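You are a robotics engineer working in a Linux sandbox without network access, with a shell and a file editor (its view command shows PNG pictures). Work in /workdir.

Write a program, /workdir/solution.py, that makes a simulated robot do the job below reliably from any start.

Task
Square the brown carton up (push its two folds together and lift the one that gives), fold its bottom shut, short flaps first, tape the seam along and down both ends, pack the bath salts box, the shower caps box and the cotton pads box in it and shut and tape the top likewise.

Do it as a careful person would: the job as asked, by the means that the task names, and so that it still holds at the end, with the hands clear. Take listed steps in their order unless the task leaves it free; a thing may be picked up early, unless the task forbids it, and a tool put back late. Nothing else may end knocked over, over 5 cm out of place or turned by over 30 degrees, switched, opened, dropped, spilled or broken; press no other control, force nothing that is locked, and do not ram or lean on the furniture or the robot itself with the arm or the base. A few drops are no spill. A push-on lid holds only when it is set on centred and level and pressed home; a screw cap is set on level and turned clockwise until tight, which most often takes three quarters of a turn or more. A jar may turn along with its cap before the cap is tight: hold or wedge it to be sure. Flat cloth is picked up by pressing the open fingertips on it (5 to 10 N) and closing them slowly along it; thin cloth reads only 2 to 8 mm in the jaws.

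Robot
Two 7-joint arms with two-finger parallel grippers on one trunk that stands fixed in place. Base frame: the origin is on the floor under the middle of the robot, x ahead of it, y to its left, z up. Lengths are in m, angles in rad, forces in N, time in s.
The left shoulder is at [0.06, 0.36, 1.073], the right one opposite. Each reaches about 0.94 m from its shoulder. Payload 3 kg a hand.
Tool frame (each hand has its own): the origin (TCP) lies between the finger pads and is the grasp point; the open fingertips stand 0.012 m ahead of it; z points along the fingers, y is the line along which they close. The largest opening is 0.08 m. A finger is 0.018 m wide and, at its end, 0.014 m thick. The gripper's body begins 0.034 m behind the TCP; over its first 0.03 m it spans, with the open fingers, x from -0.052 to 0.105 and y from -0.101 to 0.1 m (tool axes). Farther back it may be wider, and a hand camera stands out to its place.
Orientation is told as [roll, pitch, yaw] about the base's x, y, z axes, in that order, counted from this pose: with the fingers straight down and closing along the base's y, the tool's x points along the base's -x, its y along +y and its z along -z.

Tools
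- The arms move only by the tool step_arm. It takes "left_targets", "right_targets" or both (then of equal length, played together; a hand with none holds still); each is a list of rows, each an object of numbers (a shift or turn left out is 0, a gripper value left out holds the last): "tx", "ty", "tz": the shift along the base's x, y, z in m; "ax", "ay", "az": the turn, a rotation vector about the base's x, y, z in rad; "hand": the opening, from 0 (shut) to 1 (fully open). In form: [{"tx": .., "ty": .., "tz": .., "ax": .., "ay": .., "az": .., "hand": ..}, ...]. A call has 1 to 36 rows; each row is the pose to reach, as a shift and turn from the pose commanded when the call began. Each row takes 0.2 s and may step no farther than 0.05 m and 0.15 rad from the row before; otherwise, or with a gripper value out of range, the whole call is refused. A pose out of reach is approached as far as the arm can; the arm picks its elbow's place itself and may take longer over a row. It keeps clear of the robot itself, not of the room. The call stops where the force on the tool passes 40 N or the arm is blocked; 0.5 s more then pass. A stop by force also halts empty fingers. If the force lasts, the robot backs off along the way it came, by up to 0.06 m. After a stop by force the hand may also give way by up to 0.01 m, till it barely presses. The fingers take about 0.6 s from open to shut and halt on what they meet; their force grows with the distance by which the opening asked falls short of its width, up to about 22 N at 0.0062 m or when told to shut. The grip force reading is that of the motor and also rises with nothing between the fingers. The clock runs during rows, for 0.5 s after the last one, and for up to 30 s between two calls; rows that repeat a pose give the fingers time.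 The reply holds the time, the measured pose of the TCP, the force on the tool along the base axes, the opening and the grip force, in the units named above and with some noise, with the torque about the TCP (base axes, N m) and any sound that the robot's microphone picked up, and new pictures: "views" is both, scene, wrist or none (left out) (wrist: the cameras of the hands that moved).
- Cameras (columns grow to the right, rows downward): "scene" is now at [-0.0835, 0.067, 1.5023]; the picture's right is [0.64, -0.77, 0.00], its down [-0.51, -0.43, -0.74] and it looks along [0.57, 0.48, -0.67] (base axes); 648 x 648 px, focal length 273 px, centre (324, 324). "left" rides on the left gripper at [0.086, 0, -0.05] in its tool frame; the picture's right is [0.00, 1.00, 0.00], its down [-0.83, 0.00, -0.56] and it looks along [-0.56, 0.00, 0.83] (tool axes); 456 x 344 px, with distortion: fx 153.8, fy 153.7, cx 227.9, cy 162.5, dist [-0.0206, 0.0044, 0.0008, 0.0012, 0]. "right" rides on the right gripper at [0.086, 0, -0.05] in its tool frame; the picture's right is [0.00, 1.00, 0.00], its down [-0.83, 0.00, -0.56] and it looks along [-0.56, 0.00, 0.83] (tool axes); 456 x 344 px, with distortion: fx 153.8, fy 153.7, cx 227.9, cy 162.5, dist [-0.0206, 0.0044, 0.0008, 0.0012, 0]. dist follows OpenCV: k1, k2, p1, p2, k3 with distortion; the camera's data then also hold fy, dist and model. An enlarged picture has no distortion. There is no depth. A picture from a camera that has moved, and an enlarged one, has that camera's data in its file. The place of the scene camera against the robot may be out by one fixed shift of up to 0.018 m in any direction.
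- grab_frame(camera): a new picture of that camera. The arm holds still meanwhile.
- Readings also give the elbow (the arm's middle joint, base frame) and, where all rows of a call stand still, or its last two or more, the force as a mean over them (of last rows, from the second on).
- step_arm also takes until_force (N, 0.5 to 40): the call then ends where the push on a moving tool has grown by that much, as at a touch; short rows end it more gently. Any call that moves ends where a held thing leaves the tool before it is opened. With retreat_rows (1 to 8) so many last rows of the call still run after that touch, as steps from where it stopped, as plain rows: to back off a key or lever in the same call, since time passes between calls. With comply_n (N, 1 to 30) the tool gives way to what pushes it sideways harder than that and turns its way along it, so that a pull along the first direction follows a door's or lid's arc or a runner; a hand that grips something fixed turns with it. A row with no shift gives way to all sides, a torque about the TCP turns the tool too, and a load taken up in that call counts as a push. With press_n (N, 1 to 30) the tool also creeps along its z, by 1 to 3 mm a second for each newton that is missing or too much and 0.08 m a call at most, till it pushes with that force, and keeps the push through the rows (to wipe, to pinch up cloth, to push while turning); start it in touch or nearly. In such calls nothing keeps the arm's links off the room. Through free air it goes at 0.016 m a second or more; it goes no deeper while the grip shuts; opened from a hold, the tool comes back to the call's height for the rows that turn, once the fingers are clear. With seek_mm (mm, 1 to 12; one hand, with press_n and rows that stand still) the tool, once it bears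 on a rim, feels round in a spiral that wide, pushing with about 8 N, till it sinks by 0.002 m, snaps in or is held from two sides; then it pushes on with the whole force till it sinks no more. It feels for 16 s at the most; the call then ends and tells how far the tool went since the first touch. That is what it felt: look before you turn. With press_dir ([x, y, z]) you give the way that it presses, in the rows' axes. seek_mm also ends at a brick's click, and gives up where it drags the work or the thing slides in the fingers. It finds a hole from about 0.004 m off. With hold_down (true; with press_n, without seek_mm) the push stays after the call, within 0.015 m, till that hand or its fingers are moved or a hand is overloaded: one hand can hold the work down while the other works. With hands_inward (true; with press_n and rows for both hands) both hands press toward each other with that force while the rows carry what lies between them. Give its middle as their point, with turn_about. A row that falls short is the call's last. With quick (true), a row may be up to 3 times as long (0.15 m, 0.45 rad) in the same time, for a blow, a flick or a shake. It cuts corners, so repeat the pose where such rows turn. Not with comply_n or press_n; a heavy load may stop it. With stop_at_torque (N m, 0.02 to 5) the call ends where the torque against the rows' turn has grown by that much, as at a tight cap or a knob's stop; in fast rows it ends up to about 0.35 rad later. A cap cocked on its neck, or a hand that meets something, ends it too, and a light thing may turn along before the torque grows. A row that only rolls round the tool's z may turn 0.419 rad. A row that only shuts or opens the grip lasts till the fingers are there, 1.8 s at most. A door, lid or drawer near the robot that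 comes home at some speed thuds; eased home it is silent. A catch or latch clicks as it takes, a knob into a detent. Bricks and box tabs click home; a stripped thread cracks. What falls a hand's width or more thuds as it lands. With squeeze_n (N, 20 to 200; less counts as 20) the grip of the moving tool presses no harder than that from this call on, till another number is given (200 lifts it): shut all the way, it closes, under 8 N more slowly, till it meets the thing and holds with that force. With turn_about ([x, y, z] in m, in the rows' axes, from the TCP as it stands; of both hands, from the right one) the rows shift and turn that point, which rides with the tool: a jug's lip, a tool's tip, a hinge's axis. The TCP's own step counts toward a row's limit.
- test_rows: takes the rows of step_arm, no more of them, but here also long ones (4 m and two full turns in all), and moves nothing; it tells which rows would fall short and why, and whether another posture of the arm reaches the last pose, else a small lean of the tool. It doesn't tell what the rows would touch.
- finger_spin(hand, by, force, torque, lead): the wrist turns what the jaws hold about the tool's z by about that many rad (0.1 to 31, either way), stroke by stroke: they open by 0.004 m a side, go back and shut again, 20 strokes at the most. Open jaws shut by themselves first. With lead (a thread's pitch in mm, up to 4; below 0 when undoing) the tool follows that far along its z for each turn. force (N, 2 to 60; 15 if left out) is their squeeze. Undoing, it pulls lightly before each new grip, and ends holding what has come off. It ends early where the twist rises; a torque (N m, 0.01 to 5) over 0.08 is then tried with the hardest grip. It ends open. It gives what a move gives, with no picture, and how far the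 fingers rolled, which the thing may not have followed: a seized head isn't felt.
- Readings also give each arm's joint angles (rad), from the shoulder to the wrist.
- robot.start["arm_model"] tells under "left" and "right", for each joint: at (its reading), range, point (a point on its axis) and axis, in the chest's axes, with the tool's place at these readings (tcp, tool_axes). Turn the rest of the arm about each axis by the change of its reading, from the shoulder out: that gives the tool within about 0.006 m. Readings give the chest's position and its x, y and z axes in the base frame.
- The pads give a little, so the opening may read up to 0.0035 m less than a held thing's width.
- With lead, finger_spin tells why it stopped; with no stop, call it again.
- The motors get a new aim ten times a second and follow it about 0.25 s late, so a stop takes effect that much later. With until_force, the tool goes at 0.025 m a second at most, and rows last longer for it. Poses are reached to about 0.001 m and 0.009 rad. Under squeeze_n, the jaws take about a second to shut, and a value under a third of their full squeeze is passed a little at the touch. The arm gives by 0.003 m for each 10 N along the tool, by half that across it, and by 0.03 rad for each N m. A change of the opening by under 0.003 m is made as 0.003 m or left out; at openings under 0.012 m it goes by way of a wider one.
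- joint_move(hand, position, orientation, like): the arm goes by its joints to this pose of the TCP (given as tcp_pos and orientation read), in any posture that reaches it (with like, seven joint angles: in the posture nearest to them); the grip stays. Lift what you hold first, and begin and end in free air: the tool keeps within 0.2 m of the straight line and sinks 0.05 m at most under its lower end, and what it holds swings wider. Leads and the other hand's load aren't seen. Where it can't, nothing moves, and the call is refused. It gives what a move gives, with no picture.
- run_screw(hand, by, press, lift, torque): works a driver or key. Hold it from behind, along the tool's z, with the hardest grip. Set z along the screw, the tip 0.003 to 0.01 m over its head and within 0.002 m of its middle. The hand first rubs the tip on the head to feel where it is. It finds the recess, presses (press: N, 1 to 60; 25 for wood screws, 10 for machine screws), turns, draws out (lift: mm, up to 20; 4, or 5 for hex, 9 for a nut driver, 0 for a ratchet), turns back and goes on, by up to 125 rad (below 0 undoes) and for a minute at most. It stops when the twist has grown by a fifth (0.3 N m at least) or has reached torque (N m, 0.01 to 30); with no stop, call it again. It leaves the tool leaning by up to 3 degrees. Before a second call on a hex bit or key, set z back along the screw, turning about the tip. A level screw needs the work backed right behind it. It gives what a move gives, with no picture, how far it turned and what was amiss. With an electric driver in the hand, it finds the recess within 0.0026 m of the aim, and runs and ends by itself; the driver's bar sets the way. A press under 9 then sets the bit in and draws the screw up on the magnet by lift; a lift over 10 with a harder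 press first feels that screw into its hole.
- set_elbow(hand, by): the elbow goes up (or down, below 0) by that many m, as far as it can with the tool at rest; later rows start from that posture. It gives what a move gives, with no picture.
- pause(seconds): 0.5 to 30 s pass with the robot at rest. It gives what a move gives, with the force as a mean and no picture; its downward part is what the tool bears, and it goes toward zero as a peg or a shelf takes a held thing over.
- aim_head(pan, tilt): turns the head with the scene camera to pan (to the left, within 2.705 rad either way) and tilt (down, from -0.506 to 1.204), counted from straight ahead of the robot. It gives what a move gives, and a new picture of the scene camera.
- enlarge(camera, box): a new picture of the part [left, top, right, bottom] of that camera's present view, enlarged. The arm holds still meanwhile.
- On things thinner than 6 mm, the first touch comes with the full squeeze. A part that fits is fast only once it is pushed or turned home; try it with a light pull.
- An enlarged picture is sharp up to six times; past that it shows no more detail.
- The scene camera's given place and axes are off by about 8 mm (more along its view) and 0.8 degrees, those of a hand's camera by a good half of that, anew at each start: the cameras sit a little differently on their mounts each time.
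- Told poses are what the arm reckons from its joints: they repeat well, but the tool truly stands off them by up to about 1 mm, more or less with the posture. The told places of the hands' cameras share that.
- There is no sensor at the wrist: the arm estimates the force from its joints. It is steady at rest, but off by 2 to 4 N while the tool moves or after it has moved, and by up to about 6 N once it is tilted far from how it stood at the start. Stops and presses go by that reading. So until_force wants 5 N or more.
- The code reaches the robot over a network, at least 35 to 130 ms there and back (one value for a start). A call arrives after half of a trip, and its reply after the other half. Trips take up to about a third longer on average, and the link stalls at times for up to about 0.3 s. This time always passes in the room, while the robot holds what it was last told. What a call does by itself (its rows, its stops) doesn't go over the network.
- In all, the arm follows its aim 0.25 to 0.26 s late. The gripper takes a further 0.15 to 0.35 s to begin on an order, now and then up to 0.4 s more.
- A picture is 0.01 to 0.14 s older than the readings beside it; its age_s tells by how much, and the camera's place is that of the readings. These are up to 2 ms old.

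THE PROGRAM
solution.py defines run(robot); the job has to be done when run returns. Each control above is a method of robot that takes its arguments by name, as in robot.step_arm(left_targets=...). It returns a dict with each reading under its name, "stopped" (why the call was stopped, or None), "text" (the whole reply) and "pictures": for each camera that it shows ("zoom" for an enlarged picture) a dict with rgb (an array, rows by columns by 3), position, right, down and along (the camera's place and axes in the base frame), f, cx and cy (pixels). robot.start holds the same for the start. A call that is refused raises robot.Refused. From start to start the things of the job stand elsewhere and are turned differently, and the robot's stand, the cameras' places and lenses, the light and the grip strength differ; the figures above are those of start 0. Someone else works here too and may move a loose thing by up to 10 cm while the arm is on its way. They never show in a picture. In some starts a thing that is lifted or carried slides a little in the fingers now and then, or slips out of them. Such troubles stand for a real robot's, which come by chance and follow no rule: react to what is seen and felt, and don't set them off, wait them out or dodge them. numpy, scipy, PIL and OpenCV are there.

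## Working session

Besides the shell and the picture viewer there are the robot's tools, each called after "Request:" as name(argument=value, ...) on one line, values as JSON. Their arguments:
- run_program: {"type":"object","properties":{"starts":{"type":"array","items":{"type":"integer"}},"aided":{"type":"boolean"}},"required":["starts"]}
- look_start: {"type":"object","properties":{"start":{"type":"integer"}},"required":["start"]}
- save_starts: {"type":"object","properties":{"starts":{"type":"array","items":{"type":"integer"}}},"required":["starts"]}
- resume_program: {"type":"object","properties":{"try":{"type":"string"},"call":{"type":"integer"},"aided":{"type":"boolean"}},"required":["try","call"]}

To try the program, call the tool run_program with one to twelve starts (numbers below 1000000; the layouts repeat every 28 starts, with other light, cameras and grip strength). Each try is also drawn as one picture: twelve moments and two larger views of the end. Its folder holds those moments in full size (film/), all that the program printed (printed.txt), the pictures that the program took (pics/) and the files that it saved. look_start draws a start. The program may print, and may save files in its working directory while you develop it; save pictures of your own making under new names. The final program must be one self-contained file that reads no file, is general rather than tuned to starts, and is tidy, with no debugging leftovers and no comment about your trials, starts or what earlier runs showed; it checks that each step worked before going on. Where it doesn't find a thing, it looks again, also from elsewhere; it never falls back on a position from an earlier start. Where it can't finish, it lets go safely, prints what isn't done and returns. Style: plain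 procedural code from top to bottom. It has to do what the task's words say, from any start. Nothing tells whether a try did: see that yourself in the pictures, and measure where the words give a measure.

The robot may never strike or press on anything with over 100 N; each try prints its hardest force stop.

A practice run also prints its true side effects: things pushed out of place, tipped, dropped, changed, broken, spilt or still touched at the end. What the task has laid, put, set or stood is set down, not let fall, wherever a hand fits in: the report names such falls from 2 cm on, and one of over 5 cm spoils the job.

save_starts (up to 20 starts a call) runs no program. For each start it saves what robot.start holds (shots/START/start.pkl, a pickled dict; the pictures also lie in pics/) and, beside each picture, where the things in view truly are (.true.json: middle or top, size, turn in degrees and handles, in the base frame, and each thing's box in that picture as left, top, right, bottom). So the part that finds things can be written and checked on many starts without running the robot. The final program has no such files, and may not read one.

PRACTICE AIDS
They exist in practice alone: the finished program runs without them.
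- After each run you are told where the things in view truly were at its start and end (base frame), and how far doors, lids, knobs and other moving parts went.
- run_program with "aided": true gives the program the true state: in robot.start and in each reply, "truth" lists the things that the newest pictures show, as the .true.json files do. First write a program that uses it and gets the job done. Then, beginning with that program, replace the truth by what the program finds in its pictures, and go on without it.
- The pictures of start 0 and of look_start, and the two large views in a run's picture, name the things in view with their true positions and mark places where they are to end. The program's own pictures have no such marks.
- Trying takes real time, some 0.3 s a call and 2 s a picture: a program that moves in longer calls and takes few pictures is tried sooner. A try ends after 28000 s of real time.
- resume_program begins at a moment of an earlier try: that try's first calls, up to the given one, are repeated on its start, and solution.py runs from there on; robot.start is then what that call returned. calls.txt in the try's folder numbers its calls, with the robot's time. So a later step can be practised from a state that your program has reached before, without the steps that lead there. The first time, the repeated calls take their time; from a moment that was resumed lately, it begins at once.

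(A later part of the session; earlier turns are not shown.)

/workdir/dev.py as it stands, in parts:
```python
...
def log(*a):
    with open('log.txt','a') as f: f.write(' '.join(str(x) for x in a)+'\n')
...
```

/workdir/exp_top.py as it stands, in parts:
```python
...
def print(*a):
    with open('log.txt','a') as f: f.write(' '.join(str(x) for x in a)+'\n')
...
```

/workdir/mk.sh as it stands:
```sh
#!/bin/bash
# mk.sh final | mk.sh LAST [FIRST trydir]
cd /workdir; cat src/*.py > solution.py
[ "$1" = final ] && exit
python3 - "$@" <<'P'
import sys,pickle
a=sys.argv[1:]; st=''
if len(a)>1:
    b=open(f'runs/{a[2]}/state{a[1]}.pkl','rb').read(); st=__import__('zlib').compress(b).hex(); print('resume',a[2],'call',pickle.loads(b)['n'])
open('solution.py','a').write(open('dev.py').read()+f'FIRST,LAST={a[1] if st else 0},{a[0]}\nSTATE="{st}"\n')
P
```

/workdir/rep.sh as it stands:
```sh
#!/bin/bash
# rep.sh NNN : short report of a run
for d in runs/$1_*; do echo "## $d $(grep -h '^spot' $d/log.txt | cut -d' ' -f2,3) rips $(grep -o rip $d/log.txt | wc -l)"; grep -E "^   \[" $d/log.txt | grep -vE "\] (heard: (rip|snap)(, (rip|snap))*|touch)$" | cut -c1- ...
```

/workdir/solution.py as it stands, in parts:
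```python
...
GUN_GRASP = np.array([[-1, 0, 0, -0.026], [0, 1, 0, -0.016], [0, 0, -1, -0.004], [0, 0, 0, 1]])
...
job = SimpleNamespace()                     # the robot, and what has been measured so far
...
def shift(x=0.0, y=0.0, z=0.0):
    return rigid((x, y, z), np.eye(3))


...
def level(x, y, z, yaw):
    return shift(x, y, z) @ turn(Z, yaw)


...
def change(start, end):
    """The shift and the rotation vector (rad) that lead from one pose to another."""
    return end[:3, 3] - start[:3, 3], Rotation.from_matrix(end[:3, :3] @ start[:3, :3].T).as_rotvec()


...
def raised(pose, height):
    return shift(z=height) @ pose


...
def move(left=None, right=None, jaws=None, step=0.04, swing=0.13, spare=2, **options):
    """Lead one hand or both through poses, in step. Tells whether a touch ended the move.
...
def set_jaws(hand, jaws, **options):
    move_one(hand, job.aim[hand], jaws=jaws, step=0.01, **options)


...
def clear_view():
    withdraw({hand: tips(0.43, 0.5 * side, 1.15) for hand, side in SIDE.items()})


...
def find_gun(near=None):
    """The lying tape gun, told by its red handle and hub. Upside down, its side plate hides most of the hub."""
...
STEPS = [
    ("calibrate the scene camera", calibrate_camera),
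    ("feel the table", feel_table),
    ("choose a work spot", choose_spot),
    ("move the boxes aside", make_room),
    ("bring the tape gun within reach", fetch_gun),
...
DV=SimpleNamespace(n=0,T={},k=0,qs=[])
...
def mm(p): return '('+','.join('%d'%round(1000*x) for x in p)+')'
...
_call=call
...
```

Request:
run_program(starts=[89,90,91,92,93,94,95,96,97,98,99,100], aided=true)

```text
start 89: the program ran to its end; ended at 902 s after 442 calls; force stops 0; side effects: none; picture: runs/094_start89/film.png
truly, at the start (base frame, m): brown carton middle [0.583, -0.252, 0.742], turned -103.0 degrees; bath salts box middle [0.8, -0.072, 0.765], turned -89.0 degrees; brown carton inside top [0.542, -0.243, 0.814], turned -103.0 degrees; shower caps box middle [0.667, -0.117, 0.756], turned 165.0 degrees; cotton pads box middle [0.704, 0.034, 0.767], turned 29.0 degrees; brown carton back bottom flap middle [0.47, -0.369, 0.751], turned to 0.0 degrees (shut 90.0, open 0.0); brown carton back wall middle [0.551, -0.389, 0.751], turned to 178.0 degrees (shut 90.0, open 0.0); brown carton back top flap middle [0.633, -0.408, 0.751], turned to 0.0 degrees (shut 90.0, open 0.0); brown carton front bottom flap middle [0.502, -0.233, 0.742], turned to 0.0 degrees (shut 90.0, open 0.0); brown carton left bottom flap middle [0.513, -0.2, 0.748], turned to 0.0 degrees (shut 90.0, open 0.0); brown carton left wall middle [0.591, -0.218, 0.748], turned to 2.0 degrees (shut 90.0, open 0.0); brown carton front top flap middle [0.665, -0.271, 0.742], turned to 0.0 degrees (shut 90.0, open 0.0); brown carton left top flap middle [0.669, -0.236, 0.748], turned to 0.0 degrees (shut 90.0, open 0.0); red tape gun middle [0.625, -0.775, 0.769], turned 11.0 degrees
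truly, at the end (base frame, m): brown carton middle [0.602, -0.07, 0.79], turned 7.0 degrees; shower caps box middle [0.665, -0.133, 0.813], turned -174.0 degrees; cotton pads box middle [0.568, -0.151, 0.774], turned -173.0 degrees; brown carton front top flap middle [0.607, -0.105, 0.838], turned to 90.3 degrees (shut 90.0, open 0.0); brown carton left top flap middle [0.543, -0.148, 0.834], turned to 90.0 degrees (shut 90.0, open 0.0)
truly, parts that move: brown carton back bottom flap turns from 90 (shut) to 0 (open) degrees: 0 at the start, 0 to 90.4 on the way, 90 at the end; brown carton back wall turns from 90 (shut) to 0 (open) degrees: 178 at the start, 46.9 to 178 on the way, 92.1 at the end; brown carton back top flap turns from 90 (shut) to 0 (open) degrees: 0 at the start, -88.4 to 90.3 on the way, 90.3 at the end; brown carton front bottom flap turns from 90 (shut) to 0 (open) degrees: 0 at the start, -0.6 to 90.6 on the way, 90 at the end; brown carton left bottom flap turns from 90 (shut) to 0 (open) degrees: 0 at the start, 0 to 157.6 on the way, 89.7 at the end; brown carton left wall turns from 90 (shut) to 0 (open) degrees: 2 at the start, 2 to 133.1 on the way, 87.9 at the end; brown carton front top flap turns from 90 (shut) to 0 (open) degrees: 0 at the start, -67.1 to 90.3 on the way, 90.3 at the end; brown carton left top flap turns from 90 (shut) to 0 (open) degrees: 0 at the start, 0 to 116.5 on the way, 90 at the end

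start 90: the program ran to its end; ended at 692 s after 341 calls; force stops 0; side effects: none; picture: runs/094_start90/film.png
truly, at the start (base frame, m): bath salts box middle [0.562, 0.198, 0.773], turned 37.0 degrees; brown carton inside top [0.651, 0.02, 0.821], turned -92.0 degrees; shower caps box middle [0.512, 0.308, 0.764], turned -162.0 degrees; cotton pads box middle [0.621, 0.326, 0.775], turned -157.0 degrees; brown carton back bottom flap middle [0.605, -0.119, 0.758], turned to 0.0 degrees (shut 90.0, open 0.0); brown carton back wall middle [0.689, -0.121, 0.758], turned to 178.0 degrees (shut 90.0, open 0.0); brown carton front bottom flap middle [0.61, 0.021, 0.749], turned to 0.0 degrees (shut 90.0, open 0.0); red tape gun middle [0.699, -0.334, 0.777], turned 11.0 degrees; brown carton back top flap middle [0.773, -0.124, 0.758], turned to 0.0 degrees (shut 90.0, open 0.0); brown carton left bottom flap middle [0.615, 0.056, 0.756], turned to 0.0 degrees (shut 90.0, open 0.0); brown carton left wall middle [0.695, 0.053, 0.756], turned to 2.0 degrees (shut 90.0, open 0.0); brown carton front top flap middle [0.777, 0.016, 0.749], turned to 0.0 degrees (shut 90.0, open 0.0); brown carton left top flap middle [0.775, 0.051, 0.756], turned to 0.0 degrees (shut 90.0, open 0.0)
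truly, at the end (base frame, m): brown carton middle [0.63, 0.007, 0.797], turned -179.0 degrees; bath salts box middle [0.678, 0.076, 0.78], turned 1.0 degrees; shower caps box middle [0.677, 0.085, 0.821], turned -179.0 degrees; cotton pads box middle [0.579, 0.074, 0.782], turned 1.0 degrees; red tape gun middle [0.699, -0.33, 0.777], turned 12.0 degrees; brown carton back top flap middle [0.621, 0.114, 0.845], turned to 90.3 degrees (shut 90.0, open 0.0); brown carton front top flap middle [0.629, 0.042, 0.845], turned to 90.3 degrees (shut 90.0, open 0.0)
truly, parts that move: brown carton back bottom flap turns from 90 (shut) to 0 (open) degrees: 0 at the start, 0 to 90.5 on the way, 90 at the end; brown carton back wall turns from 90 (shut) to 0 (open) degrees: 178 at the start, 46.9 to 178 on the way, 92.7 at the end; brown carton front bottom flap turns from 90 (shut) to 0 (open) degrees: 0 at the start, -0.1 to 90.5 on the way, 90 at the end; brown carton back top flap turns from 90 (shut) to 0 (open) degrees: 0 at the start, -88.5 to 90.3 on the way, 90.3 at the end; brown carton left bottom flap turns from 90 (shut) to 0 (open) degrees: 0 at the start, 0 to 156.1 on the way, 89.7 at the end; brown carton left wall turns from 90 (shut) to 0 (open) degrees: 2 at the start, 2 to 133.1 on the way, 87.3 at the end; brown carton front top flap turns from 90 (shut) to 0 (open) degrees: 0 at the start, -67.2 to 90.3 on the way, 90.3 at the end; brown carton left top flap turns from 90 (shut) to 0 (open) degrees: 0 at the start, 0 to 93.3 on the way, 90 at the end

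start 91: the program ran to its end; ended at 737 s after 345 calls; force stops 0; side effects: none; picture: runs/094_start91/film.png
truly, at the start (base frame, m): brown carton middle [0.651, -0.204, 0.737], turned -128.0 degrees; bath salts box middle [0.763, 0.105, 0.76], turned -169.0 degrees; brown carton inside top [0.618, -0.178, 0.809], turned -128.0 degrees; shower caps box middle [0.54, 0.036, 0.751], turned -78.0 degrees; cotton pads box middle [0.686, -0.025, 0.762], turned -30.0 degrees; brown carton back bottom flap middle [0.499, -0.262, 0.746], turned to 0.0 degrees (shut 90.0, open 0.0); brown carton back wall middle [0.564, -0.314, 0.746], turned to 178.0 degrees (shut 90.0, open 0.0); brown carton back top flap middle [0.63, -0.366, 0.746], turned to 0.0 degrees (shut 90.0, open 0.0); brown carton front bottom flap middle [0.586, -0.152, 0.737], turned to 0.0 degrees (shut 90.0, open 0.0); brown carton left bottom flap middle [0.611, -0.127, 0.743], turned to 0.0 degrees (shut 90.0, open 0.0); brown carton left wall middle [0.673, -0.177, 0.743], turned to 2.0 degrees (shut 90.0, open 0.0); brown carton front top flap middle [0.717, -0.257, 0.737], turned to 0.0 degrees (shut 90.0, open 0.0); brown carton left top flap middle [0.736, -0.227, 0.743], turned to 0.0 degrees (shut 90.0, open 0.0)
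truly, at the end (base frame, m): brown carton middle [0.637, -0.073, 0.785], turned -179.0 degrees; shower caps box middle [0.684, -0.007, 0.808], turned 1.0 degrees; cotton pads box middle [0.586, -0.005, 0.769], turned -179.0 degrees; brown carton front top flap middle [0.637, -0.038, 0.833], turned to 90.3 degrees (shut 90.0, open 0.0); brown carton back top flap middle [0.629, 0.034, 0.833], turned to 90.3 degrees (shut 90.0, open 0.0)
truly, parts that move: brown carton back bottom flap turns from 90 (shut) to 0 (open) degrees: 0 at the start, 0 to 90.4 on the way, 90 at the end; brown carton back wall turns from 90 (shut) to 0 (open) degrees: 178 at the start, 46.2 to 178 on the way, 92.7 at the end; brown carton back top flap turns from 90 (shut) to 0 (open) degrees: 0 at the start, -88.9 to 90.3 on the way, 90.3 at the end; brown carton front bottom flap turns from 90 (shut) to 0 (open) degrees: 0 at the start, 0 to 90.5 on the way, 90 at the end; brown carton left bottom flap turns from 90 (shut) to 0 (open) degrees: 0 at the start, 0 to 158.3 on the way, 89.7 at the end; brown carton left wall turns from 90 (shut) to 0 (open) degrees: 2 at the start, 2 to 133.8 on the way, 87.3 at the end; brown carton front top flap turns from 90 (shut) to 0 (open) degrees: 0 at the start, -67.8 to 90.3 on the way, 90.3 at the end; brown carton left top flap turns from 90 (shut) to 0 (open) degrees: 0 at the start, 0 to 93.3 on the way, 90 at the end

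start 92: the program ran to its end; ended at 736 s after 357 calls; force stops 0; side effects: none; picture: runs/094_start92/film.png
truly, at the start (base frame, m): brown carton middle [0.655, -0.179, 0.739], turned -124.0 degrees; bath salts box middle [0.598, 0.003, 0.762], turned -121.0 degrees; brown carton inside top [0.62, -0.155, 0.811], turned -124.0 degrees; shower caps box middle [0.844, 0.061, 0.753], turned -168.0 degrees; cotton pads box middle [0.717, 0.088, 0.764], turned 147.0 degrees; brown carton back bottom flap middle [0.507, -0.247, 0.748], turned to 0.0 degrees (shut 90.0, open 0.0); brown carton back wall middle [0.576, -0.295, 0.748], turned to 178.0 degrees (shut 90.0, open 0.0); brown carton front bottom flap middle [0.585, -0.132, 0.739], turned to 0.0 degrees (shut 90.0, open 0.0); brown carton back top flap middle [0.645, -0.342, 0.748], turned to 0.0 degrees (shut 90.0, open 0.0); brown carton left bottom flap middle [0.608, -0.105, 0.745], turned to 0.0 degrees (shut 90.0, open 0.0); brown carton left wall middle [0.675, -0.15, 0.745], turned to 2.0 degrees (shut 90.0, open 0.0); brown carton front top flap middle [0.724, -0.226, 0.739], turned to 0.0 degrees (shut 90.0, open 0.0); brown carton left top flap middle [0.741, -0.195, 0.745], turned to 0.0 degrees (shut 90.0, open 0.0); leaflet middle [0.902, -0.254, 0.87], turned -96.0 degrees; red tape gun middle [0.661, -0.598, 0.766], turned 5.0 degrees
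truly, at the end (base frame, m): brown carton middle [0.634, -0.072, 0.787], turned -179.0 degrees; bath salts box middle [0.684, -0.002, 0.769], turned 180.0 degrees; shower caps box middle [0.678, -0.008, 0.81], turned -179.0 degrees; cotton pads box middle [0.584, -0.004, 0.771], turned 0.0 degrees; red tape gun middle [0.662, -0.595, 0.766], turned 5.0 degrees; brown carton back top flap middle [0.627, 0.036, 0.835], turned to 90.3 degrees (shut 90.0, open 0.0); brown carton front top flap middle [0.634, -0.036, 0.835], turned to 90.3 degrees (shut 90.0, open 0.0); brown carton back wall middle [0.626, 0.072, 0.787], turned to 92.7 degrees (shut 90.0, open 0.0)
truly, parts that move: brown carton back bottom flap turns from 90 (shut) to 0 (open) degrees: 0 at the start, 0 to 90.4 on the way, 90 at the end; brown carton back wall turns from 90 (shut) to 0 (open) degrees: 178 at the start, 47 to 178 on the way, 92.7 at the end; brown carton front bottom flap turns from 90 (shut) to 0 (open) degrees: 0 at the start, 0 to 90.5 on the way, 90 at the end; brown carton back top flap turns from 90 (shut) to 0 (open) degrees: 0 at the start, -88.7 to 90.3 on the way, 90.3 at the end; brown carton left bottom flap turns from 90 (shut) to 0 (open) degrees: 0 at the start, 0 to 155.6 on the way, 89.7 at the end; brown carton left wall turns from 90 (shut) to 0 (open) degrees: 2 at the start, 2 to 133 on the way, 87.3 at the end; brown carton front top flap turns from 90 (shut) to 0 (open) degrees: 0 at the start, -67.8 to 90.3 on the way, 90.3 at the end; brown carton left top flap turns from 90 (shut) to 0 (open) degrees: 0 at the start, 0 to 93.2 on the way, 90 at the end

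start 93: the program ran to its end; ended at 731 s after 342 calls; force stops 0; side effects: none; picture: runs/094_start93/film.png
truly, at the start (base frame, m): brown carton middle [0.721, 0.123, 0.744], turned -85.0 degrees; bath salts box middle [0.504, 0.248, 0.767], turned -14.0 degrees; brown carton inside top [0.679, 0.119, 0.816], turned -85.0 degrees; shower caps box middle [0.565, 0.379, 0.758], turned 73.0 degrees; cotton pads box middle [0.725, 0.338, 0.769], turned -99.0 degrees; brown carton back bottom flap middle [0.649, -0.024, 0.753], turned to 0.0 degrees (shut 90.0, open 0.0); brown carton front bottom flap middle [0.637, 0.115, 0.744], turned to 0.0 degrees (shut 90.0, open 0.0); brown carton back wall middle [0.733, -0.017, 0.753], turned to 178.0 degrees (shut 90.0, open 0.0); brown carton left bottom flap middle [0.638, 0.151, 0.75], turned to 0.0 degrees (shut 90.0, open 0.0); brown carton left wall middle [0.718, 0.158, 0.75], turned to 2.0 degrees (shut 90.0, open 0.0); brown carton back top flap middle [0.816, -0.009, 0.753], turned to 0.0 degrees (shut 90.0, open 0.0); red tape gun middle [0.739, -0.299, 0.771], turned 34.0 degrees; brown carton front top flap middle [0.804, 0.13, 0.744], turned to 0.0 degrees (shut 90.0, open 0.0)
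truly, at the end (base frame, m): brown carton middle [0.621, 0.049, 0.792], turned 179.0 degrees; shower caps box middle [0.67, 0.124, 0.815], turned 179.0 degrees; cotton pads box middle [0.573, 0.119, 0.776], turned 179.0 degrees; red tape gun middle [0.739, -0.297, 0.771], turned 34.0 degrees; brown carton front top flap middle [0.622, 0.085, 0.84], turned to 90.3 degrees (shut 90.0, open 0.0); brown carton back top flap middle [0.616, 0.157, 0.84], turned to 90.3 degrees (shut 90.0, open 0.0); brown carton right top flap middle [0.548, 0.124, 0.836], turned to 90.0 degrees (shut 90.0, open 0.0)
truly, parts that move: brown carton back bottom flap turns from 90 (shut) to 0 (open) degrees: 0 at the start, 0 to 90.4 on the way, 90 at the end; brown carton front bottom flap turns from 90 (shut) to 0 (open) degrees: 0 at the start, -0.1 to 90.5 on the way, 90 at the end; brown carton back wall turns from 90 (shut) to 0 (open) degrees: 178 at the start, 47.5 to 178 on the way, 92.8 at the end; brown carton left bottom flap turns from 90 (shut) to 0 (open) degrees: 0 at the start, 0 to 158.9 on the way, 89.7 at the end; brown carton left wall turns from 90 (shut) to 0 (open) degrees: 2 at the start, 2 to 132.5 on the way, 87.2 at the end; brown carton back top flap turns from 90 (shut) to 0 (open) degrees: 0 at the start, -88.2 to 90.3 on the way, 90.3 at the end; brown carton front top flap turns from 90 (shut) to 0 (open) degrees: 0 at the start, -68 to 90.3 on the way, 90.3 at the end; brown carton left top flap turns from 90 (shut) to 0 (open) degrees: 0 at the start, 0 to 93.1 on the way, 90 at the end

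start 94: the program ran to its end; ended at 727 s after 342 calls; force stops 0; side effects: none; picture: runs/094_start94/film.png
truly, at the start (base frame, m): brown carton middle [0.609, -0.102, 0.739], turned -110.0 degrees; bath salts box middle [0.546, 0.114, 0.762], turned -6.0 degrees; brown carton inside top [0.569, -0.088, 0.811], turned -110.0 degrees; shower caps box middle [0.7, 0.113, 0.753], turned 104.0 degrees; cotton pads box middle [0.467, -0.004, 0.764], turned -143.0 degrees; brown carton back wall middle [0.561, -0.233, 0.748], turned to 178.0 degrees (shut 90.0, open 0.0); brown carton back bottom flap middle [0.482, -0.205, 0.748], turned to 0.0 degrees (shut 90.0, open 0.0); brown carton back top flap middle [0.64, -0.262, 0.748], turned to 0.0 degrees (shut 90.0, open 0.0); brown carton front bottom flap middle [0.53, -0.073, 0.739], turned to 0.0 degrees (shut 90.0, open 0.0); brown carton left wall middle [0.62, -0.069, 0.745], turned to 2.0 degrees (shut 90.0, open 0.0); brown carton left bottom flap middle [0.545, -0.042, 0.745], turned to 0.0 degrees (shut 90.0, open 0.0); brown carton front top flap middle [0.687, -0.13, 0.739], turned to 0.0 degrees (shut 90.0, open 0.0); brown carton left top flap middle [0.696, -0.096, 0.745], turned to 0.0 degrees (shut 90.0, open 0.0); red tape gun middle [0.66, -0.457, 0.766], turned 25.0 degrees
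truly, at the end (base frame, m): brown carton middle [0.635, -0.071, 0.787], turned -180.0 degrees; bath salts box middle [0.683, 0.001, 0.769], turned 1.0 degrees; shower caps box middle [0.682, 0.007, 0.81], turned -180.0 degrees; cotton pads box middle [0.585, 0.0, 0.771], turned 1.0 degrees; red tape gun middle [0.658, -0.454, 0.766], turned 25.0 degrees; brown carton back top flap middle [0.627, 0.037, 0.835], turned to 90.3 degrees (shut 90.0, open 0.0); brown carton front top flap middle [0.634, -0.035, 0.835], turned to 90.3 degrees (shut 90.0, open 0.0); brown carton back wall middle [0.627, 0.072, 0.787], turned to 92.7 degrees (shut 90.0, open 0.0)
truly, parts that move: brown carton back wall turns from 90 (shut) to 0 (open) degrees: 178 at the start, 47.2 to 178 on the way, 92.7 at the end; brown carton back bottom flap turns from 90 (shut) to 0 (open) degrees: 0 at the start, 0 to 90.4 on the way, 90 at the end; brown carton back top flap turns from 90 (shut) to 0 (open) degrees: 0 at the start, -88.4 to 90.3 on the way, 90.3 at the end; brown carton front bottom flap turns from 90 (shut) to 0 (open) degrees: 0 at the start, 0 to 90.4 on the way, 90 at the end; brown carton left wall turns from 90 (shut) to 0 (open) degrees: 2 at the start, 2 to 132.8 on the way, 87.3 at the end; brown carton left bottom flap turns from 90 (shut) to 0 (open) degrees: 0 at the start, 0 to 153.5 on the way, 89.7 at the end; brown carton front top flap turns from 90 (shut) to 0 (open) degrees: 0 at the start, -67.7 to 90.3 on the way, 90.3 at the end; brown carton left top flap turns from 90 (shut) to 0 (open) degrees: 0 at the start, 0 to 93.3 on the way, 90 at the end

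start 95: the program ran to its end; ended at 771 s after 366 calls; force stops 0; side effects: none; picture: runs/094_start95/film.png
truly, at the start (base frame, m): bath salts box middle [0.608, -0.138, 0.77], turned 16.0 degrees; brown carton inside top [0.656, -0.31, 0.819], turned -135.0 degrees; shower caps box middle [0.623, -0.012, 0.761], turned 57.0 degrees; cotton pads box middle [0.763, -0.087, 0.772], turned -67.0 degrees; brown carton back bottom flap middle [0.528, -0.38, 0.756], turned to 0.0 degrees (shut 90.0, open 0.0); brown carton right bottom flap middle [0.506, -0.407, 0.749], turned to -0.0 degrees (shut 90.0, open 0.0); brown carton back wall middle [0.587, -0.439, 0.756], turned to 178.0 degrees (shut 90.0, open 0.0); brown carton back top flap middle [0.647, -0.498, 0.756], turned to 0.0 degrees (shut 90.0, open 0.0); brown carton front bottom flap middle [0.626, -0.28, 0.747], turned to 0.0 degrees (shut 90.0, open 0.0); brown carton left bottom flap middle [0.654, -0.258, 0.753], turned to 0.0 degrees (shut 90.0, open 0.0); brown carton left wall middle [0.71, -0.315, 0.753], turned to 2.0 degrees (shut 90.0, open 0.0); brown carton front top flap middle [0.745, -0.398, 0.747], turned to 0.0 degrees (shut 90.0, open 0.0); brown carton left top flap middle [0.767, -0.371, 0.753], turned to 0.0 degrees (shut 90.0, open 0.0)
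truly, at the end (base frame, m): brown carton middle [0.618, -0.017, 0.795], turned 4.0 degrees; shower caps box middle [0.676, -0.083, 0.818], turned 3.0 degrees; cotton pads box middle [0.578, -0.093, 0.779], turned -176.0 degrees; brown carton front top flap middle [0.62, -0.052, 0.843], turned to 90.3 degrees (shut 90.0, open 0.0); red tape gun middle [0.586, -0.714, 0.774], turned 12.0 degrees; brown carton back top flap middle [0.628, -0.124, 0.843], turned to 90.3 degrees (shut 90.0, open 0.0)
truly, parts that move: brown carton back bottom flap turns from 90 (shut) to 0 (open) degrees: 0 at the start, 0 to 90.5 on the way, 90 at the end; brown carton right bottom flap turns from 90 (shut) to 0 (open) degrees: -0 at the start, -0 to 158.1 on the way, 89.7 at the end; brown carton back wall turns from 90 (shut) to 0 (open) degrees: 178 at the start, 47 to 178 on the way, 91.6 at the end; brown carton back top flap turns from 90 (shut) to 0 (open) degrees: 0 at the start, -88.4 to 90.3 on the way, 90.3 at the end; brown carton front bottom flap turns from 90 (shut) to 0 (open) degrees: 0 at the start, -0.2 to 90.4 on the way, 90 at the end; brown carton left bottom flap turns from 90 (shut) to 0 (open) degrees: 0 at the start, 0 to 152.6 on the way, 89.7 at the end; brown carton left wall turns from 90 (shut) to 0 (open) degrees: 2 at the start, 2 to 133 on the way, 88.4 at the end; brown carton front top flap turns from 90 (shut) to 0 (open) degrees: 0 at the start, -65.6 to 90.3 on the way, 90.3 at the end

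start 96: the program ran to its end; ended at 777 s after 365 calls; force stops 0; side effects: none; picture: runs/094_start96/film.png
truly, at the start (base frame, m): brown carton middle [0.625, -0.21, 0.739], turned -95.0 degrees; bath salts box middle [0.671, 0.048, 0.762], turned 170.0 degrees; brown carton inside top [0.583, -0.206, 0.811], turned -95.0 degrees; shower caps box middle [0.756, -0.065, 0.753], turned 151.0 degrees; cotton pads box middle [0.77, 0.115, 0.764], turned -156.0 degrees; brown carton back bottom flap middle [0.53, -0.342, 0.748], turned to 0.0 degrees (shut 90.0, open 0.0); brown carton back wall middle [0.614, -0.349, 0.748], turned to 178.0 degrees (shut 90.0, open 0.0); red tape gun middle [0.596, -0.544, 0.766], turned 19.0 degrees; brown carton back top flap middle [0.697, -0.356, 0.748], turned to 0.0 degrees (shut 90.0, open 0.0); brown carton front bottom flap middle [0.541, -0.203, 0.739], turned to 0.0 degrees (shut 90.0, open 0.0); brown carton left bottom flap middle [0.548, -0.168, 0.746], turned to 0.0 degrees (shut 90.0, open 0.0); brown carton left wall middle [0.628, -0.175, 0.746], turned to 2.0 degrees (shut 90.0, open 0.0); brown carton front top flap middle [0.709, -0.217, 0.739], turned to 0.0 degrees (shut 90.0, open 0.0); brown carton left top flap middle [0.708, -0.181, 0.746], turned to 0.0 degrees (shut 90.0, open 0.0)
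truly, at the end (base frame, m): brown carton middle [0.633, -0.073, 0.787], turned 180.0 degrees; bath salts box middle [0.681, -0.005, 0.77], turned 179.0 degrees; shower caps box middle [0.68, -0.013, 0.811], turned 180.0 degrees; cotton pads box middle [0.582, -0.004, 0.772], turned 0.0 degrees; red tape gun middle [0.596, -0.543, 0.766], turned 19.0 degrees; brown carton front top flap middle [0.633, -0.037, 0.835], turned to 90.3 degrees (shut 90.0, open 0.0); brown carton back top flap middle [0.627, 0.035, 0.835], turned to 90.3 degrees (shut 90.0, open 0.0)
truly, parts that move: brown carton back bottom flap turns from 90 (shut) to 0 (open) degrees: 0 at the start, 0 to 90.4 on the way, 90 at the end; brown carton back wall turns from 90 (shut) to 0 (open) degrees: 178 at the start, 46.6 to 178 on the way, 92.7 at the end; brown carton back top flap turns from 90 (shut) to 0 (open) degrees: 0 at the start, -88.2 to 90.3 on the way, 90.3 at the end; brown carton front bottom flap turns from 90 (shut) to 0 (open) degrees: 0 at the start, -0.4 to 90.4 on the way, 90 at the end; brown carton left bottom flap turns from 90 (shut) to 0 (open) degrees: 0 at the start, 0 to 155.8 on the way, 89.7 at the end; brown carton left wall turns from 90 (shut) to 0 (open) degrees: 2 at the start, 2 to 133.4 on the way, 87.3 at the end; brown carton front top flap turns from 90 (shut) to 0 (open) degrees: 0 at the start, -67.7 to 90.3 on the way, 90.3 at the end; brown carton left top flap turns from 90 (shut) to 0 (open) degrees: 0 at the start, 0 to 93.2 on the way, 90 at the end

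start 97: the program ran to its end; ended at 719 s after 344 calls; force stops 1, the hardest at 82 N; side effects: none; picture: runs/094_start97/film.png
truly, at the start (base frame, m): brown carton middle [0.657, -0.141, 0.734], turned -77.0 degrees; bath salts box middle [0.578, 0.057, 0.757], turned -108.0 degrees; brown carton inside top [0.616, -0.151, 0.806], turned -77.0 degrees; shower caps box middle [0.668, 0.213, 0.748], turned -118.0 degrees; cotton pads box middle [0.684, 0.069, 0.759], turned 17.0 degrees; brown carton back bottom flap middle [0.608, -0.297, 0.743], turned to 0.0 degrees (shut 90.0, open 0.0); brown carton back wall middle [0.69, -0.277, 0.743], turned to 178.0 degrees (shut 90.0, open 0.0); brown carton front bottom flap middle [0.576, -0.161, 0.734], turned to 0.0 degrees (shut 90.0, open 0.0); brown carton back top flap middle [0.771, -0.258, 0.743], turned to 0.0 degrees (shut 90.0, open 0.0); brown carton left bottom flap middle [0.571, -0.126, 0.74], turned to 0.0 degrees (shut 90.0, open 0.0); brown carton left wall middle [0.649, -0.107, 0.74], turned to 2.0 degrees (shut 90.0, open 0.0); red tape gun middle [0.762, -0.513, 0.761], turned 34.0 degrees; brown carton front top flap middle [0.739, -0.122, 0.734], turned to 0.0 degrees (shut 90.0, open 0.0); brown carton left top flap middle [0.727, -0.088, 0.74], turned to 0.0 degrees (shut 90.0, open 0.0)
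truly, at the end (base frame, m): brown carton middle [0.634, -0.072, 0.782], turned -180.0 degrees; shower caps box middle [0.683, -0.003, 0.805], turned 0.0 degrees; cotton pads box middle [0.585, -0.003, 0.766], turned -180.0 degrees; red tape gun middle [0.759, -0.511, 0.761], turned 32.0 degrees; brown carton back top flap middle [0.628, 0.036, 0.83], turned to 90.3 degrees (shut 90.0, open 0.0); brown carton front top flap middle [0.634, -0.036, 0.83], turned to 90.3 degrees (shut 90.0, open 0.0); brown carton back wall middle [0.628, 0.072, 0.782], turned to 92.7 degrees (shut 90.0, open 0.0)
truly, parts that move: brown carton back bottom flap turns from 90 (shut) to 0 (open) degrees: 0 at the start, 0 to 90.5 on the way, 90 at the end; brown carton back wall turns from 90 (shut) to 0 (open) degrees: 178 at the start, 46.8 to 178 on the way, 92.7 at the end; brown carton front bottom flap turns from 90 (shut) to 0 (open) degrees: 0 at the start, -0.3 to 90.4 on the way, 90 at the end; brown carton back top flap turns from 90 (shut) to 0 (open) degrees: 0 at the start, -88.8 to 90.3 on the way, 90.3 at the end; brown carton left bottom flap turns from 90 (shut) to 0 (open) degrees: 0 at the start, 0 to 154.8 on the way, 89.7 at the end; brown carton left wall turns from 90 (shut) to 0 (open) degrees: 2 at the start, 2 to 133.2 on the way, 87.3 at the end; brown carton front top flap turns from 90 (shut) to 0 (open) degrees: 0 at the start, -67.5 to 90.3 on the way, 90.3 at the end; brown carton left top flap turns from 90 (shut) to 0 (open) degrees: 0 at the start, 0 to 93.2 on the way, 89.9 at the end

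start 98: the program ran to its end; ended at 697 s after 341 calls; force stops 0; side effects: none; picture: runs/094_start98/film.png
truly, at the start (base frame, m): brown carton middle [0.659, -0.011, 0.741], turned -91.0 degrees; bath salts box middle [0.495, 0.181, 0.765], turned -110.0 degrees; brown carton inside top [0.617, -0.01, 0.813], turned -91.0 degrees; shower caps box middle [0.786, 0.264, 0.756], turned 165.0 degrees; cotton pads box middle [0.651, 0.192, 0.767], turned 157.0 degrees; brown carton back bottom flap middle [0.574, -0.15, 0.75], turned to 0.0 degrees (shut 90.0, open 0.0); brown carton back wall middle [0.658, -0.151, 0.75], turned to 178.0 degrees (shut 90.0, open 0.0); brown carton back top flap middle [0.741, -0.152, 0.75], turned to 0.0 degrees (shut 90.0, open 0.0); brown carton front bottom flap middle [0.575, -0.01, 0.741], turned to 0.0 degrees (shut 90.0, open 0.0); brown carton left bottom flap middle [0.579, 0.025, 0.748], turned to 0.0 degrees (shut 90.0, open 0.0); brown carton left wall middle [0.659, 0.024, 0.748], turned to 2.0 degrees (shut 90.0, open 0.0); brown carton front top flap middle [0.743, -0.012, 0.741], turned to 0.0 degrees (shut 90.0, open 0.0); brown carton left top flap middle [0.739, 0.024, 0.748], turned to 0.0 degrees (shut 90.0, open 0.0)
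truly, at the end (base frame, m): brown carton middle [0.634, -0.071, 0.789], turned 180.0 degrees; bath salts box middle [0.685, 0.0, 0.772], turned 0.0 degrees; shower caps box middle [0.684, 0.01, 0.813], turned -180.0 degrees; cotton pads box middle [0.586, -0.001, 0.774], turned -1.0 degrees; red tape gun middle [0.762, -0.447, 0.769], turned 25.0 degrees; brown carton back top flap middle [0.628, 0.037, 0.838], turned to 90.2 degrees (shut 90.0, open 0.0); brown carton front top flap middle [0.634, -0.035, 0.837], turned to 90.3 degrees (shut 90.0, open 0.0)
truly, parts that move: brown carton back bottom flap turns from 90 (shut) to 0 (open) degrees: 0 at the start, 0 to 90.4 on the way, 90 at the end; brown carton back wall turns from 90 (shut) to 0 (open) degrees: 178 at the start, 47.4 to 178 on the way, 92.7 at the end; brown carton back top flap turns from 90 (shut) to 0 (open) degrees: 0 at the start, -88.1 to 90.2 on the way, 90.2 at the end; brown carton front bottom flap turns from 90 (shut) to 0 (open) degrees: 0 at the start, -0.3 to 90.5 on the way, 90 at the end; brown carton left bottom flap turns from 90 (shut) to 0 (open) degrees: 0 at the start, 0 to 157.2 on the way, 89.7 at the end; brown carton left wall turns from 90 (shut) to 0 (open) degrees: 2 at the start, 2 to 132.6 on the way, 87.3 at the end; brown carton front top flap turns from 90 (shut) to 0 (open) degrees: 0 at the start, -67.1 to 90.3 on the way, 90.3 at the end; brown carton left top flap turns from 90 (shut) to 0 (open) degrees: 0 at the start, 0 to 93.2 on the way, 89.9 at the end

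start 99: the program ran to its end; ended at 806 s after 384 calls; force stops 0; side effects: none; picture: runs/094_start99/film.png
truly, at the start (base frame, m): brown carton middle [0.718, -0.211, 0.734], turned -100.0 degrees; bath salts box middle [0.757, 0.215, 0.757], turned -137.0 degrees; brown carton inside top [0.676, -0.204, 0.806], turned -100.0 degrees; shower caps box middle [0.691, 0.049, 0.748], turned 39.0 degrees; cotton pads box middle [0.867, -0.005, 0.759], turned -70.0 degrees; brown carton back bottom flap middle [0.612, -0.335, 0.743], turned to 0.0 degrees (shut 90.0, open 0.0); brown carton front bottom flap middle [0.635, -0.197, 0.734], turned to 0.0 degrees (shut 90.0, open 0.0); brown carton left bottom flap middle [0.645, -0.163, 0.74], turned to 0.0 degrees (shut 90.0, open 0.0); brown carton back wall middle [0.694, -0.349, 0.743], turned to 178.0 degrees (shut 90.0, open 0.0); brown carton left wall middle [0.724, -0.176, 0.74], turned to 2.0 degrees (shut 90.0, open 0.0); brown carton back top flap middle [0.777, -0.363, 0.743], turned to 0.0 degrees (shut 90.0, open 0.0); brown carton front top flap middle [0.8, -0.225, 0.734], turned to 0.0 degrees (shut 90.0, open 0.0); brown carton left top flap middle [0.802, -0.19, 0.74], turned to 0.0 degrees (shut 90.0, open 0.0)
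truly, at the end (base frame, m): brown carton middle [0.675, -0.07, 0.782], turned 170.0 degrees; shower caps box middle [0.735, -0.01, 0.805], turned -11.0 degrees; cotton pads box middle [0.642, 0.006, 0.766], turned 170.0 degrees; brown carton front top flap middle [0.681, -0.035, 0.83], turned to 90.3 degrees (shut 90.0, open 0.0); brown carton back top flap middle [0.692, 0.036, 0.83], turned to 90.3 degrees (shut 90.0, open 0.0)
truly, parts that move: brown carton back bottom flap turns from 90 (shut) to 0 (open) degrees: 0 at the start, 0 to 90.6 on the way, 90.1 at the end; brown carton front bottom flap turns from 90 (shut) to 0 (open) degrees: 0 at the start, 0 to 90.6 on the way, 90.1 at the end; brown carton left bottom flap turns from 90 (shut) to 0 (open) degrees: 0 at the start, 0 to 156.2 on the way, 89.7 at the end; brown carton back wall turns from 90 (shut) to 0 (open) degrees: 178 at the start, 46.9 to 178 on the way, 90.9 at the end; brown carton left wall turns from 90 (shut) to 0 (open) degrees: 2 at the start, 2 to 133.1 on the way, 89.1 at the end; brown carton back top flap turns from 90 (shut) to 0 (open) degrees: 0 at the start, -88.2 to 90.3 on the way, 90.3 at the end; brown carton front top flap turns from 90 (shut) to 0 (open) degrees: 0 at the start, -67.5 to 90.3 on the way, 90.3 at the end; brown carton left top flap turns from 90 (shut) to 0 (open) degrees: 0 at the start, 0 to 93.1 on the way, 89.9 at the end

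start 100: the program ran to its end; ended at 750 s after 352 calls; force stops 0; side effects: none; picture: runs/094_start100/film.png
truly, at the start (base frame, m): brown carton middle [0.693, -0.146, 0.736], turned -97.0 degrees; bath salts box middle [0.627, 0.09, 0.76], turned 158.0 degrees; brown carton inside top [0.652, -0.141, 0.808], turned -97.0 degrees; shower caps box middle [0.636, 0.223, 0.751], turned 13.0 degrees; cotton pads box middle [0.779, 0.185, 0.762], turned -93.0 degrees; brown carton back bottom flap middle [0.594, -0.276, 0.745], turned to 0.0 degrees (shut 90.0, open 0.0); brown carton back wall middle [0.677, -0.285, 0.745], turned to 178.0 degrees (shut 90.0, open 0.0); brown carton back top flap middle [0.76, -0.295, 0.745], turned to 0.0 degrees (shut 90.0, open 0.0); brown carton front bottom flap middle [0.61, -0.137, 0.736], turned to 0.0 degrees (shut 90.0, open 0.0); red tape gun middle [0.72, -0.474, 0.764], turned 9.0 degrees; brown carton left bottom flap middle [0.618, -0.102, 0.743], turned to 0.0 degrees (shut 90.0, open 0.0); brown carton left wall middle [0.698, -0.112, 0.743], turned to 2.0 degrees (shut 90.0, open 0.0); brown carton front top flap middle [0.777, -0.156, 0.736], turned to 0.0 degrees (shut 90.0, open 0.0); brown carton left top flap middle [0.777, -0.121, 0.743], turned to 0.0 degrees (shut 90.0, open 0.0)
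truly, at the end (base frame, m): brown carton middle [0.635, -0.07, 0.785], turned -180.0 degrees; shower caps box middle [0.682, -0.003, 0.808], turned 0.0 degrees; cotton pads box middle [0.589, -0.001, 0.769], turned 179.0 degrees; red tape gun middle [0.724, -0.47, 0.764], turned 9.0 degrees; brown carton back top flap middle [0.628, 0.037, 0.833], turned to 90.3 degrees (shut 90.0, open 0.0); brown carton front top flap middle [0.635, -0.035, 0.833], turned to 90.3 degrees (shut 90.0, open 0.0); brown carton back wall middle [0.628, 0.073, 0.785], turned to 92.7 degrees (shut 90.0, open 0.0)
truly, parts that move: brown carton back bottom flap turns from 90 (shut) to 0 (open) degrees: 0 at the start, 0 to 90.4 on the way, 90 at the end; brown carton back wall turns from 90 (shut) to 0 (open) degrees: 178 at the start, 46.8 to 178 on the way, 92.7 at the end; brown carton back top flap turns from 90 (shut) to 0 (open) degrees: 0 at the start, -88.7 to 90.3 on the way, 90.3 at the end; brown carton front bottom flap turns from 90 (shut) to 0 (open) degrees: 0 at the start, -0.1 to 90.5 on the way, 90 at the end; brown carton left bottom flap turns from 90 (shut) to 0 (open) degrees: 0 at the start, 0 to 155 on the way, 89.7 at the end; brown carton left wall turns from 90 (shut) to 0 (open) degrees: 2 at the start, 2 to 133.2 on the way, 87.3 at the end; brown carton front top flap turns from 90 (shut) to 0 (open) degrees: 0 at the start, -67.8 to 90.4 on the way, 90.3 at the end; brown carton left top flap turns from 90 (shut) to 0 (open) degrees: 0 at the start, 0 to 93.5 on the way, 90 at the end
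```

```bash
cd /workdir; ./rep.sh 094 | grep -v "== END.*b:\(89\|90\),\(89\|90\),90,90 t:\(89\|90\),\(89\|90\),90,90"; n=$(grep -o "\[[0-9]*\].*passed" runs/094_start97/log.txt | grep -o "[0-9]*" | head -1); grep -B4 -A3 "^$n " runs/094_start97/trace.txt | cut -c1-150
```

```text
## runs/094_start100 (630,0,734) 0 rips 25
## runs/094_start89 (614,-142,740) -13 rips 25
   [99] stopped in row 2 (left hand): the held thing left the tool
   [182] stopped in row 5 (right hand): the held thing left the tool
   [201] heard: thud
   [206] SLID (-124,0,0)
   [210] SLID (-124,0,0)
   [419] stopped in row 10 (right hand): the held thing left the tool
## runs/094_start90 (625,77,747) 7 rips 25
## runs/094_start91 (630,0,735) 0 rips 24
## runs/094_start92 (630,0,737) 0 rips 27
## runs/094_start93 (618,120,742) 11 rips 24
## runs/094_start94 (630,0,737) 0 rips 26
## runs/094_start95 (624,-88,745) -8 rips 24
## runs/094_start96 (630,0,738) 0 rips 26
## runs/094_start97 (630,0,732) 0 rips 23
   [143] stopped in row 1 (right hand): the force on the tool passed its limit at 82 N
## runs/094_start98 (630,0,739) 0 rips 25
## runs/094_start99 (685,0,732) 0 rips 22
139 grip_handle:1067 L(500,380,1084) f(0,1,1) o80.0/0 R(742,-544,808) f(-3,0,0) o47.8/0 w93 b:93,95,50,49 t:0,0,1,0
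140 grip_handle:1068 L(500,380,1084) f(0,0,0) o80.0/0 R(742,-544,758) f(-1,-1,0) o47.8/0 w93 b:93,95,50,49 t:0,0,1,0
141 grip_handle:1069 L(500,380,1084) f(0,0,0) o80.0/0 R(742,-544,758) f(0,-1,0) o31.7/0 w93 b:93,95,50,49 t:0,0,1,0
142 grip_handle:1070 L(500,380,1084) f(0,0,0) o80.0/0 R(750,-539,757) f(-2,-1,0) o31.7/0 w93 b:93,95,50,49 t:0,0,1,0
143 grip_handle:1071 L(500,380,1084) f(1,0,-1) o80.0/0 R(750,-538,758) f(0,0,0) o28.1/0 w93 b:93,95,50,49 t:0,0,1,0
144 grip_handle:1071 L(500,380,1084) f(1,0,-1) o80.0/0 R(751,-539,758) f(0,-1,0) o22.3/11 w93 b:93,95,50,49 t:0,0,1,0
145 grip_handle:1072 L(500,380,1084) f(1,0,-1) o80.0/0 R(751,-539,758) f(1,0,0) o22.1/27 w93 b:93,95,50,49 t:0,0,1,0
146 lay_strip:1258 L(500,380,1084) f(1,0,-2) o80.0/0 R(750,-539,787) f(0,-1,-5) o22.1/27 w93 b:93,95,50,49 t:0,0,1,0
```

```bash
cd /workdir; python3 - <<'P'
import glob,re,collections
N=0
for f in sorted(glob.glob('runs/0[4-9]*/log.txt')):
    d=f[:-8]
    try: T={l.split()[0]:l for l in open(d+'/trace.txt')}
    except: continue
    N+=open(f).read().count('tape True')
    if d[5:8] in('079','080','081','082'): continue
    for l in open(f):
        m=re.match(r'   \[(\d+)\].*row (\d+) \((\w+) hand\): the force on the tool passed its limit at (\d+)',l)
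        if m and m[1] in T:
            t=T[m[1]]; o=re.findall(r' o([\d.]+/-?\d+)',t); k=m[3]=='right'
            print(d[5:].replace('_start','/'),t.split()[1][:9],'r'+m[2],m[4]+'N',o[k],end=' | ')
print(N)
P
grep -E "tape|HELD|SLID|left the|thud|== " runs/094_start89/log.txt | cut -c1-90 | tail -32 | grep -v "q0.9[789] err(-\?[01],[01])"
```

```text
044/27 open_blan r5 54N 32.0/0 | 044/4 open_blan r2 45N 32.2/0 | 046/4 open_blan r2 43N 80.0/0 | 050/2 push_long r12 50N 80.1/0 | 051/1 pick_gun: r1 84N 22.0/36 | 051/2 slide_box r2 40N 16.3/0 | 051/27 lay_strip r9 40N 80.0/0 | 051/5 slide_box r2 40N 15.8/0 | 055/1 pick_box: r9 40N 68.0/0 | 055/1 withdraw: r1 41N 68.0/0 | 055/5 roll_to:1 r4 45N 23.0/34 | 055/5 roll_to:1 r8 45N 22.6/34 | 058/42 take_hand r1 40N 27.0/0 | 059/36 pick_box: r1 40N 49.3/10 | 066/30 drag:651 r8 40N 15.8/0 | 066/30 drag:652 r17 40N 15.8/0 | 066/30 grip_hand r1 40N 22.3/2 | 071/47 grip_hand r1 50N 22.0/6 | 075/61 drag:681 r8 40N 15.8/0 | 076/58 drag:683 r8 40N 16.1/0 | 076/58 drag:683 r2 40N 16.1/0 | 076/58 drag:683 r3 40N 16.1/0 | 076/71 open_blan r3 40N 80.0/0 | 076/78 drag:683 r8 40N 16.2/0 | 094/97 grip_hand r1 82N 28.1/0 | 169
   [182] stopped in row 5 (right hand): the held thing left the tool
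200 HELD (-1,0,4,0,21,0) q 0.76
   [201] heard: thud
   [206] SLID (-124,0,0)
   [210] SLID (-124,0,0)
233 HELD (-1,0,4,0,26,0) q 0.76
tape True held (-1,0,4,0,26,0)
== 10 turn the carton over @269 t518
== 11 pack the three boxes @279 t549
== 12 fold the top shut @343 t673
== 13 tape the top @379 t768
392 HELD (-2,0,4,0,18,0) q 0.77
   [419] stopped in row 10 (right hand): the held thing left the tool
tape True held (-2,0,4,0,18,0)
== 14 leave the tape gun where it was @441 t900
== END @442 t900 w92 b:89,89,90,90 t:90,90,90,90
```

```bash
cd /workdir; cat > exp_grip3.py <<'P'

def _exp():
    global call
    call=_call
    rng=np.random.default_rng(1); h="right"
    home=job.gun=find_gun(); stats={}
    move(right=[raised(home@GUN_GRASP,.12),raised(home@shift(-.008)@GUN_GRASP,.05)],jaws=.6)
    move(right=home@shift(-.008)@GUN_GRASP,step=.005)
    def mv(tag,pose,**k):
        move(right=pose,spare=5,**k)
    def call(control,**kw):
        r=_call(control,**kw)
        if r['stopped']: log(i,v,DV.tag,re.findall(r'at (\d+) N',r['stopped']) or r['stopped'][:60],r['right_opening'],mm(j*(1,1,1,.001)*10))
        return r
    for i in range(480):
        v="ABC"[i%3]; j=rng.uniform(-1,1,4)*(.001,.0015,.001,1.0)
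        g=home@level(*j); at=lambda x:g@shift(x)@GUN_GRASP
        try:
            DV.tag='back'; move(right=at(-.008),jaws=.4,step=.005)
            if v=="C":
                DV.tag='pre'; set_jaws(h,.315)
            DV.tag='push'; move(right=at(.002),step=.003)
            if v=="B":
                DV.tag='off'; move(right=at(.001),step=.003)
            DV.tag='close'; set_jaws(h,.255,squeeze_n=20)
            DV.tag='full'; set_jaws(h,0,squeeze_n=200)
            DV.tag='home'; move(right=home@GUN_GRASP,step=.003)
            DV.tag='open'; set_jaws(h,.6)
        except Trouble as e: log(i,v,'T',str(e)[:50]); set_jaws(h,.6)
    move(right=raised(job.aim[h],.1),step=.02); clear_view()
    log('end',mm(np.concatenate(change(home,find_gun(home)))))
STEPS[2]=("exp",_exp)
P
./mk.sh 2; cat exp_grip3.py >> solution.py
```

```text
(no output)
```

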